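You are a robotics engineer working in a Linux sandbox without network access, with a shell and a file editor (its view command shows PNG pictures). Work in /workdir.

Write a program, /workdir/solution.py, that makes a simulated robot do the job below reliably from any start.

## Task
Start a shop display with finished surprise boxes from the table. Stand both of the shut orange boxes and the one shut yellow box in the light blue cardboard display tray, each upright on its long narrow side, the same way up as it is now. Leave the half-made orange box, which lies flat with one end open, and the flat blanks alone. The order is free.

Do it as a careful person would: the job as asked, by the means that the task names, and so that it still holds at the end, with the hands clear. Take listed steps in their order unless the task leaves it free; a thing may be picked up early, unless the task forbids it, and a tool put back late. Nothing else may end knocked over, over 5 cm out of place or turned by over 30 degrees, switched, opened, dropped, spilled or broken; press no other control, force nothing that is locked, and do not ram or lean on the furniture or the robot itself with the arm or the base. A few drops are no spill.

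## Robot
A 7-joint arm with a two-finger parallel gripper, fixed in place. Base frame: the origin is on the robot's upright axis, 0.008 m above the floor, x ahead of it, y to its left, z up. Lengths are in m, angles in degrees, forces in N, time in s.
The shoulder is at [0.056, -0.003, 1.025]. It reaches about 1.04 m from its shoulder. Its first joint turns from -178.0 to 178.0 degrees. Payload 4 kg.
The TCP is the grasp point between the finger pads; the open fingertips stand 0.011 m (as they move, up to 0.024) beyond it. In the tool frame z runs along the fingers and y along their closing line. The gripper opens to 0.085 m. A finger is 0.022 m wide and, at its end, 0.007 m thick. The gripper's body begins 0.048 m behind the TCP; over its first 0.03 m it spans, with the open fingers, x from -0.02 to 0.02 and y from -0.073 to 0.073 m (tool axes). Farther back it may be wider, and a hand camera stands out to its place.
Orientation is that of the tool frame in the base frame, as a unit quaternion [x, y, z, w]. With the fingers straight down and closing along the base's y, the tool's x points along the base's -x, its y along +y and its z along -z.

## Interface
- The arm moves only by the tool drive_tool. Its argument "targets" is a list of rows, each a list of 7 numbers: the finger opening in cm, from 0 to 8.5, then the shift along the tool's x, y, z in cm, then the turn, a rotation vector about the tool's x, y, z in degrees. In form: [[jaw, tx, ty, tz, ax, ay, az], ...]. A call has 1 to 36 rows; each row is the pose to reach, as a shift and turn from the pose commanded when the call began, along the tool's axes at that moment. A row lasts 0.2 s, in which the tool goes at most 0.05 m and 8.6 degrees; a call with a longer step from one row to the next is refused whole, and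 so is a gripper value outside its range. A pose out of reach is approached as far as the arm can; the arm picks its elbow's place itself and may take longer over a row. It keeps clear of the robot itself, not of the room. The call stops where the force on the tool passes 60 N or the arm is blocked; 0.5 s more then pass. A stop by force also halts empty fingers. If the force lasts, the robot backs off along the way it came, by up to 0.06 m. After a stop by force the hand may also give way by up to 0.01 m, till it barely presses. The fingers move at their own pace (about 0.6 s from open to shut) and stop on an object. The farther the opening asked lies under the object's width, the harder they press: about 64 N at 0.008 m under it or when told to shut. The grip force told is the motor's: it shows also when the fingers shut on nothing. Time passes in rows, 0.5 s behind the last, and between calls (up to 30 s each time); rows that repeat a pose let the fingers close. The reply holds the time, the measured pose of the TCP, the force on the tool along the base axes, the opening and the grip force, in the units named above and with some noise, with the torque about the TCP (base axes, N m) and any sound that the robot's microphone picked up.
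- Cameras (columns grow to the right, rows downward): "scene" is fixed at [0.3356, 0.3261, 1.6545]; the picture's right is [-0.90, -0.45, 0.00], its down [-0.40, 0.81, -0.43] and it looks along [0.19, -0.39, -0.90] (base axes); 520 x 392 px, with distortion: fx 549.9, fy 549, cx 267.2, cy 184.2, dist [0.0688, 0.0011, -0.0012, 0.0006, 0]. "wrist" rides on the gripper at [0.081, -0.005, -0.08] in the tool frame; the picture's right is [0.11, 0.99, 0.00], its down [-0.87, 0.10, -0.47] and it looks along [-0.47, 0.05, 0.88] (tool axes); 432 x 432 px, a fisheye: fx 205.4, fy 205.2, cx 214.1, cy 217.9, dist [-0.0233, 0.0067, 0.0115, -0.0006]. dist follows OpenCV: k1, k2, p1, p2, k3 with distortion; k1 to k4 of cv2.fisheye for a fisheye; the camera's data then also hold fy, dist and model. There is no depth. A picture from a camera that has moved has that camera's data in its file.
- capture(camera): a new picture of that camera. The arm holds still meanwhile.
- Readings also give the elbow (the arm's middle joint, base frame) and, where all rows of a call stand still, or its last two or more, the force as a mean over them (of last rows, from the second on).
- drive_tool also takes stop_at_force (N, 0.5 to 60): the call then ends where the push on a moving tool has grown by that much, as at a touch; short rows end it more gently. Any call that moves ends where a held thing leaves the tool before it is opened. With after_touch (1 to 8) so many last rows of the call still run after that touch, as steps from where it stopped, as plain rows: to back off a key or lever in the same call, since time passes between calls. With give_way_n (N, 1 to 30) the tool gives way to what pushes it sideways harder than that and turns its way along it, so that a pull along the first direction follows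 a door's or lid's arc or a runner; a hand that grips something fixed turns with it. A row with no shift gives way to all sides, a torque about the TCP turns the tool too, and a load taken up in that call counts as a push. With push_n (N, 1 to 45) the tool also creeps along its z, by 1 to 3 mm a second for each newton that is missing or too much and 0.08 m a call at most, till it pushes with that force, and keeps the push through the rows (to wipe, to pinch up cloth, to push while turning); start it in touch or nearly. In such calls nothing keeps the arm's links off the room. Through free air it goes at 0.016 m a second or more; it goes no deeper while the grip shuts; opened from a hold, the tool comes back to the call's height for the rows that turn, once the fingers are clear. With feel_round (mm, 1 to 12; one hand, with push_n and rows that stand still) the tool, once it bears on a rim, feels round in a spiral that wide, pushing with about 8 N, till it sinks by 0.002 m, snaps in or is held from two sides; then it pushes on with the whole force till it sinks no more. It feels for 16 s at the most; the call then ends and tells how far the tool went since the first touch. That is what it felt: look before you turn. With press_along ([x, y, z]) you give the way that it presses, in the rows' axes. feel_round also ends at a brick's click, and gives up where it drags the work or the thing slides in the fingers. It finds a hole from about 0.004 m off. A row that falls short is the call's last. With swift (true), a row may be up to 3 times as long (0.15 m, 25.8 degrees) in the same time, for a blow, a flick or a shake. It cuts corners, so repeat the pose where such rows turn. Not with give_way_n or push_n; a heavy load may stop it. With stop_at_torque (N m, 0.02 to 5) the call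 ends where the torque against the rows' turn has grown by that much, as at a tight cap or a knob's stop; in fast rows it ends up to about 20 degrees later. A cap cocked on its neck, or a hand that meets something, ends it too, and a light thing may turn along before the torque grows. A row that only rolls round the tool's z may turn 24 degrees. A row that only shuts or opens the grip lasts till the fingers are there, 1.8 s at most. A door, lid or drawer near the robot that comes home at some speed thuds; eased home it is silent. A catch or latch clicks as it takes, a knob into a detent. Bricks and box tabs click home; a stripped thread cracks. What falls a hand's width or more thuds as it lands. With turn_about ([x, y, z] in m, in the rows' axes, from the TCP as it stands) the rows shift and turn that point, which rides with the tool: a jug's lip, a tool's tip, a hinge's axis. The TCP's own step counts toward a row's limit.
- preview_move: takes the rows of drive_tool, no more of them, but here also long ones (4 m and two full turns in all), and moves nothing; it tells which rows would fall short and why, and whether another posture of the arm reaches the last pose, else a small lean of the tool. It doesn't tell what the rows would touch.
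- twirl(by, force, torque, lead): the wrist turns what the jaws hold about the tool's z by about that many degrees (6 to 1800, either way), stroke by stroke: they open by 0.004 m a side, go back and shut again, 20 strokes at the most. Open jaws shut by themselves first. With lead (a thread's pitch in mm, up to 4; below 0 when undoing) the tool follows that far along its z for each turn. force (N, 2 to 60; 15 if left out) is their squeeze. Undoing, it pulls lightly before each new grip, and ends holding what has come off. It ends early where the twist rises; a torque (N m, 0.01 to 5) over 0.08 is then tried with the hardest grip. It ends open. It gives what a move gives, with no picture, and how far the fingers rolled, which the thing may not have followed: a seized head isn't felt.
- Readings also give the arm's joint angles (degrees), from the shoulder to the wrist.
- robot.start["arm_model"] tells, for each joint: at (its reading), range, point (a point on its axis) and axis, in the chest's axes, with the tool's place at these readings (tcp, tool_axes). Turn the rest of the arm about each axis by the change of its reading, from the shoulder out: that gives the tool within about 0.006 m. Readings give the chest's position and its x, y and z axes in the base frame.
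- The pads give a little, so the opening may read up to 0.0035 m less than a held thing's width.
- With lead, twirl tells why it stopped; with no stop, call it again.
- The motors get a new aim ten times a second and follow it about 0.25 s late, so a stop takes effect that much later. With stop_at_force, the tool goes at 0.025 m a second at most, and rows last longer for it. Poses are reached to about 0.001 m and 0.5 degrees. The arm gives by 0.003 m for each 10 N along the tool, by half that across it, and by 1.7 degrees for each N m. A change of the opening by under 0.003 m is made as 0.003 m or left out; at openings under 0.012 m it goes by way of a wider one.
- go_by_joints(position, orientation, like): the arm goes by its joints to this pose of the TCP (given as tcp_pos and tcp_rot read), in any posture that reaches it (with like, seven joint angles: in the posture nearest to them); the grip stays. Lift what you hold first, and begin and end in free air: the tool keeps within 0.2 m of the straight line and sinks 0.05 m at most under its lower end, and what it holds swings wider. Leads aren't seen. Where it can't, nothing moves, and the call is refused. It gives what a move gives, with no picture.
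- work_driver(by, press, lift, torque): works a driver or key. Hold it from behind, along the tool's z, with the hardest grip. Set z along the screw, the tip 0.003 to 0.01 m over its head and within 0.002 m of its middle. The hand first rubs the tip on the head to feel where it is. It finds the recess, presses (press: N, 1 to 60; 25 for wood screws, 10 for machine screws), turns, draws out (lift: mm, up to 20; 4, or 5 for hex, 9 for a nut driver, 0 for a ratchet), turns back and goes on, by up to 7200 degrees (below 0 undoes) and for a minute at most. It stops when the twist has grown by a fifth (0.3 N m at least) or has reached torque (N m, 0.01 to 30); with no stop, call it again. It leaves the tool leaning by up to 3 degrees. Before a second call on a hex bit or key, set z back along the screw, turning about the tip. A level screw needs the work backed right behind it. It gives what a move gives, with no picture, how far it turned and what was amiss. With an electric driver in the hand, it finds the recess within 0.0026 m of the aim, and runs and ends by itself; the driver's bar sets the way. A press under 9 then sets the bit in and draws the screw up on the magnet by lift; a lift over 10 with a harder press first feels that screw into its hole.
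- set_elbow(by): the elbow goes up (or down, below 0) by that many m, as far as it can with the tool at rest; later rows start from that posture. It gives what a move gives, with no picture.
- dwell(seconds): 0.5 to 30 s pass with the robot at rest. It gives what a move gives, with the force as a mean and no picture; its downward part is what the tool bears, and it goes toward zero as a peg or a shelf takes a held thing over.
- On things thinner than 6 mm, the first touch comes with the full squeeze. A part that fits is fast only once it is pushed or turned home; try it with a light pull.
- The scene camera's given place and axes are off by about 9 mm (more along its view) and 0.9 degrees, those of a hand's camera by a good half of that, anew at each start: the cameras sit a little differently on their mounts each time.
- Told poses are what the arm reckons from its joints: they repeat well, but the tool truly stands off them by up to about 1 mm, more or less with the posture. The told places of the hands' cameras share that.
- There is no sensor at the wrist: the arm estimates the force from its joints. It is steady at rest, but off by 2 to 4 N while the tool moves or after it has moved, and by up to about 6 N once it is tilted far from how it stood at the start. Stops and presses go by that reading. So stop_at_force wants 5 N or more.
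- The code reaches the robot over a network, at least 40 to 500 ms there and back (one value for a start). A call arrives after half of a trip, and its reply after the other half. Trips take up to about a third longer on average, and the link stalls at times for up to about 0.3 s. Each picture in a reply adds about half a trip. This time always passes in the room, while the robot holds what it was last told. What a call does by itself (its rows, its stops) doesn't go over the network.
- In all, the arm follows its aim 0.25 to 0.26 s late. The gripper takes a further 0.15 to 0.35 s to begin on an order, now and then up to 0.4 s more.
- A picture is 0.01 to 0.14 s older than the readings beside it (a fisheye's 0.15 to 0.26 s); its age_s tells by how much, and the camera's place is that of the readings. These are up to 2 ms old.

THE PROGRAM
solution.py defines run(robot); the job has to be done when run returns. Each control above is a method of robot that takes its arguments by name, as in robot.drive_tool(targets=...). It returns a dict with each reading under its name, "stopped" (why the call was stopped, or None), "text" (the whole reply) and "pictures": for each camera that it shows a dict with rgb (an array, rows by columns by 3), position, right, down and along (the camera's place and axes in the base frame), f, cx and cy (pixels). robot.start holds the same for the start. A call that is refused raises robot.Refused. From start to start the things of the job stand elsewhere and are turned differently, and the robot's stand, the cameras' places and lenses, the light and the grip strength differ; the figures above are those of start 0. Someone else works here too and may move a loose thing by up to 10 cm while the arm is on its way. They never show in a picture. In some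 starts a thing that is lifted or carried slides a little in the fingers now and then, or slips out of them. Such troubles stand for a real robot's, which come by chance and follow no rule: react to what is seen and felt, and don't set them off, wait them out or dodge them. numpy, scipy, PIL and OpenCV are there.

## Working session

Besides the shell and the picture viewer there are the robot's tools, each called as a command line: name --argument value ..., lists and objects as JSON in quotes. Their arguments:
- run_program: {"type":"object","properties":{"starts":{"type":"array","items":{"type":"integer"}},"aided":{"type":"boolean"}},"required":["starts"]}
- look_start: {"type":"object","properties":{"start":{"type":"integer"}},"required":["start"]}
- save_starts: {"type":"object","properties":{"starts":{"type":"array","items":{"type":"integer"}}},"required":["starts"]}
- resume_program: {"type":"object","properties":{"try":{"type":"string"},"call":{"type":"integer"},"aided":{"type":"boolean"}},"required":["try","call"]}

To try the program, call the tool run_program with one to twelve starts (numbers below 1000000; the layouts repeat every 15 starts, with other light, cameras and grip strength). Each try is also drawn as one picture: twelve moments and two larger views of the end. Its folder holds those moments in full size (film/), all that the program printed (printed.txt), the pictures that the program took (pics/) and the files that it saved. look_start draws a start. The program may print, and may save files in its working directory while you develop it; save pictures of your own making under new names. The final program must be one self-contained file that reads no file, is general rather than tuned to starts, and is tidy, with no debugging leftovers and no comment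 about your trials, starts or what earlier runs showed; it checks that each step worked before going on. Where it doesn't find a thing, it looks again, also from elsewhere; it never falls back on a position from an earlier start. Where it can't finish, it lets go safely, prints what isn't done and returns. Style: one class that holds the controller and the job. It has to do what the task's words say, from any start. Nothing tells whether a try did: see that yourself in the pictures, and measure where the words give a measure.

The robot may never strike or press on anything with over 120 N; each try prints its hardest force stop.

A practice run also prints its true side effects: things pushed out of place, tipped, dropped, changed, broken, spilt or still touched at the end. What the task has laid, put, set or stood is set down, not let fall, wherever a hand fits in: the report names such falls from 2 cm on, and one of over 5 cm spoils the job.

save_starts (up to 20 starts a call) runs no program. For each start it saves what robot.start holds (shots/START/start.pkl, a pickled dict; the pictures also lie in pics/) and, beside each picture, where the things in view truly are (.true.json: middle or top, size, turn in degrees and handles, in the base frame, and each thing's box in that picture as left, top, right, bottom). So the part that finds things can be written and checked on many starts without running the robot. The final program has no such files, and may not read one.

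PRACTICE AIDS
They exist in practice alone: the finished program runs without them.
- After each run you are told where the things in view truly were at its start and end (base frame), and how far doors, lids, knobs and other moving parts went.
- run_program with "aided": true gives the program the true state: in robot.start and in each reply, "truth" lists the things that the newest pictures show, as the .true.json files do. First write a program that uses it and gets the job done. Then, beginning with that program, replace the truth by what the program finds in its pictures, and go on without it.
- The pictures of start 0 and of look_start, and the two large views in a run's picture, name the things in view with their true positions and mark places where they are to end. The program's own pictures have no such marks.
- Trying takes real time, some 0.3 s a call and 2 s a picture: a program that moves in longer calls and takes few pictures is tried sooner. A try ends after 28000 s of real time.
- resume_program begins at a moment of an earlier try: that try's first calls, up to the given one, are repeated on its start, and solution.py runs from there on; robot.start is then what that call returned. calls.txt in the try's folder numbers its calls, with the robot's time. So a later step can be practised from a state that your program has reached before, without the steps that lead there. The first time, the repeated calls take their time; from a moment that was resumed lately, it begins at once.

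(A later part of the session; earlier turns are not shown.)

```bash
cd /workdir && ls runs/036_start77489 runs/036_start77489/film | tr '\n' ' '; echo; ls runs/036_start77489/pics | tail -4; sed -n '1,3p;50,54p' runs/036_start77489/calls.txt | cut -c1-260; for r in runs/035_* runs/036_*; do echo $r $(grep -c capture $r/calls.txt) $(grep -ciE 'left the tool|thud|crack' $r/calls.txt); done
python3 - <<'E'
import glob,cv2,numpy as np
ims=[]
for r in sorted(glob.glob('runs/035_*'))+sorted(glob.glob('runs/036_*')):
    f=sorted(glob.glob(r+'/pics/*wrist.png'))
    im=cv2.imread(f[-2])[10:330,56:376].copy()
    cv2.putText(im,r.split('start')[1],(5,20),0,0.7,(0,255,0),2); ims.append(im)
cv2.imwrite('pics/ends.png',np.vstack([np.hstack(ims[i:i+5]) for i in (0,5,10)]))
E
```

```text
runs/036_start77489: calls.txt film film.png pics printed.txt solution.py  runs/036_start77489/film: 00_0s.png 01_19s.png 02_38s.png 03_54s.png 04_72s.png 05_93s.png 06_105s.png 07_126s.png 08_148s.png 09_177s.png 10_209s.png 11_242s.png 
201_wrist.json
201_wrist.png
205_wrist.json
205_wrist.png
1 8.7 s go_by_joints
2 9.1 s preview_move
3 11.2 s drive_tool
50 70.5 s drive_tool
51 71.9 s drive_tool
52 73.3 s drive_tool
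53 75.8 s drive_tool
54 75.9 s preview_move
runs/035_start1500 23 0
runs/035_start2716 24 0
runs/035_start3917 24 0
runs/035_start4128 23 0
runs/035_start5344 23 0
runs/035_start6560 22 0
runs/035_start7776 22 0
runs/035_start8992 23 0
runs/036_start10208 22 0
runs/036_start21414 23 0
runs/036_start32635 23 0
runs/036_start43841 22 0
runs/036_start55062 24 0
runs/036_start66283 24 0
runs/036_start77489 22 0
```

View /workdir/pics/ends.png

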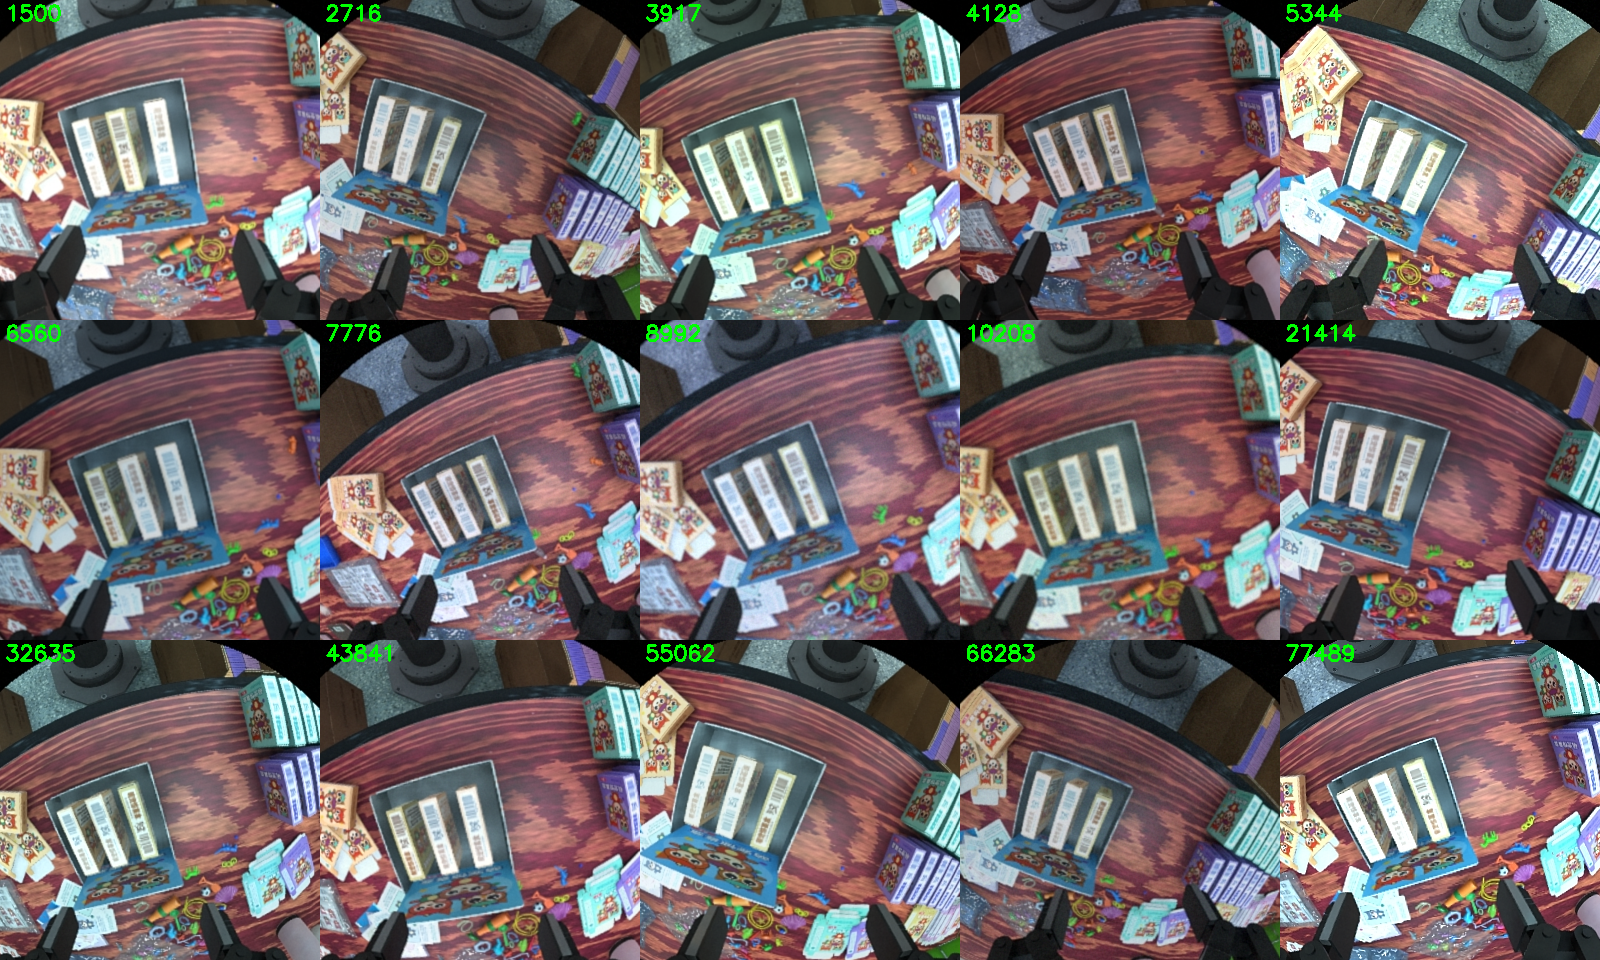

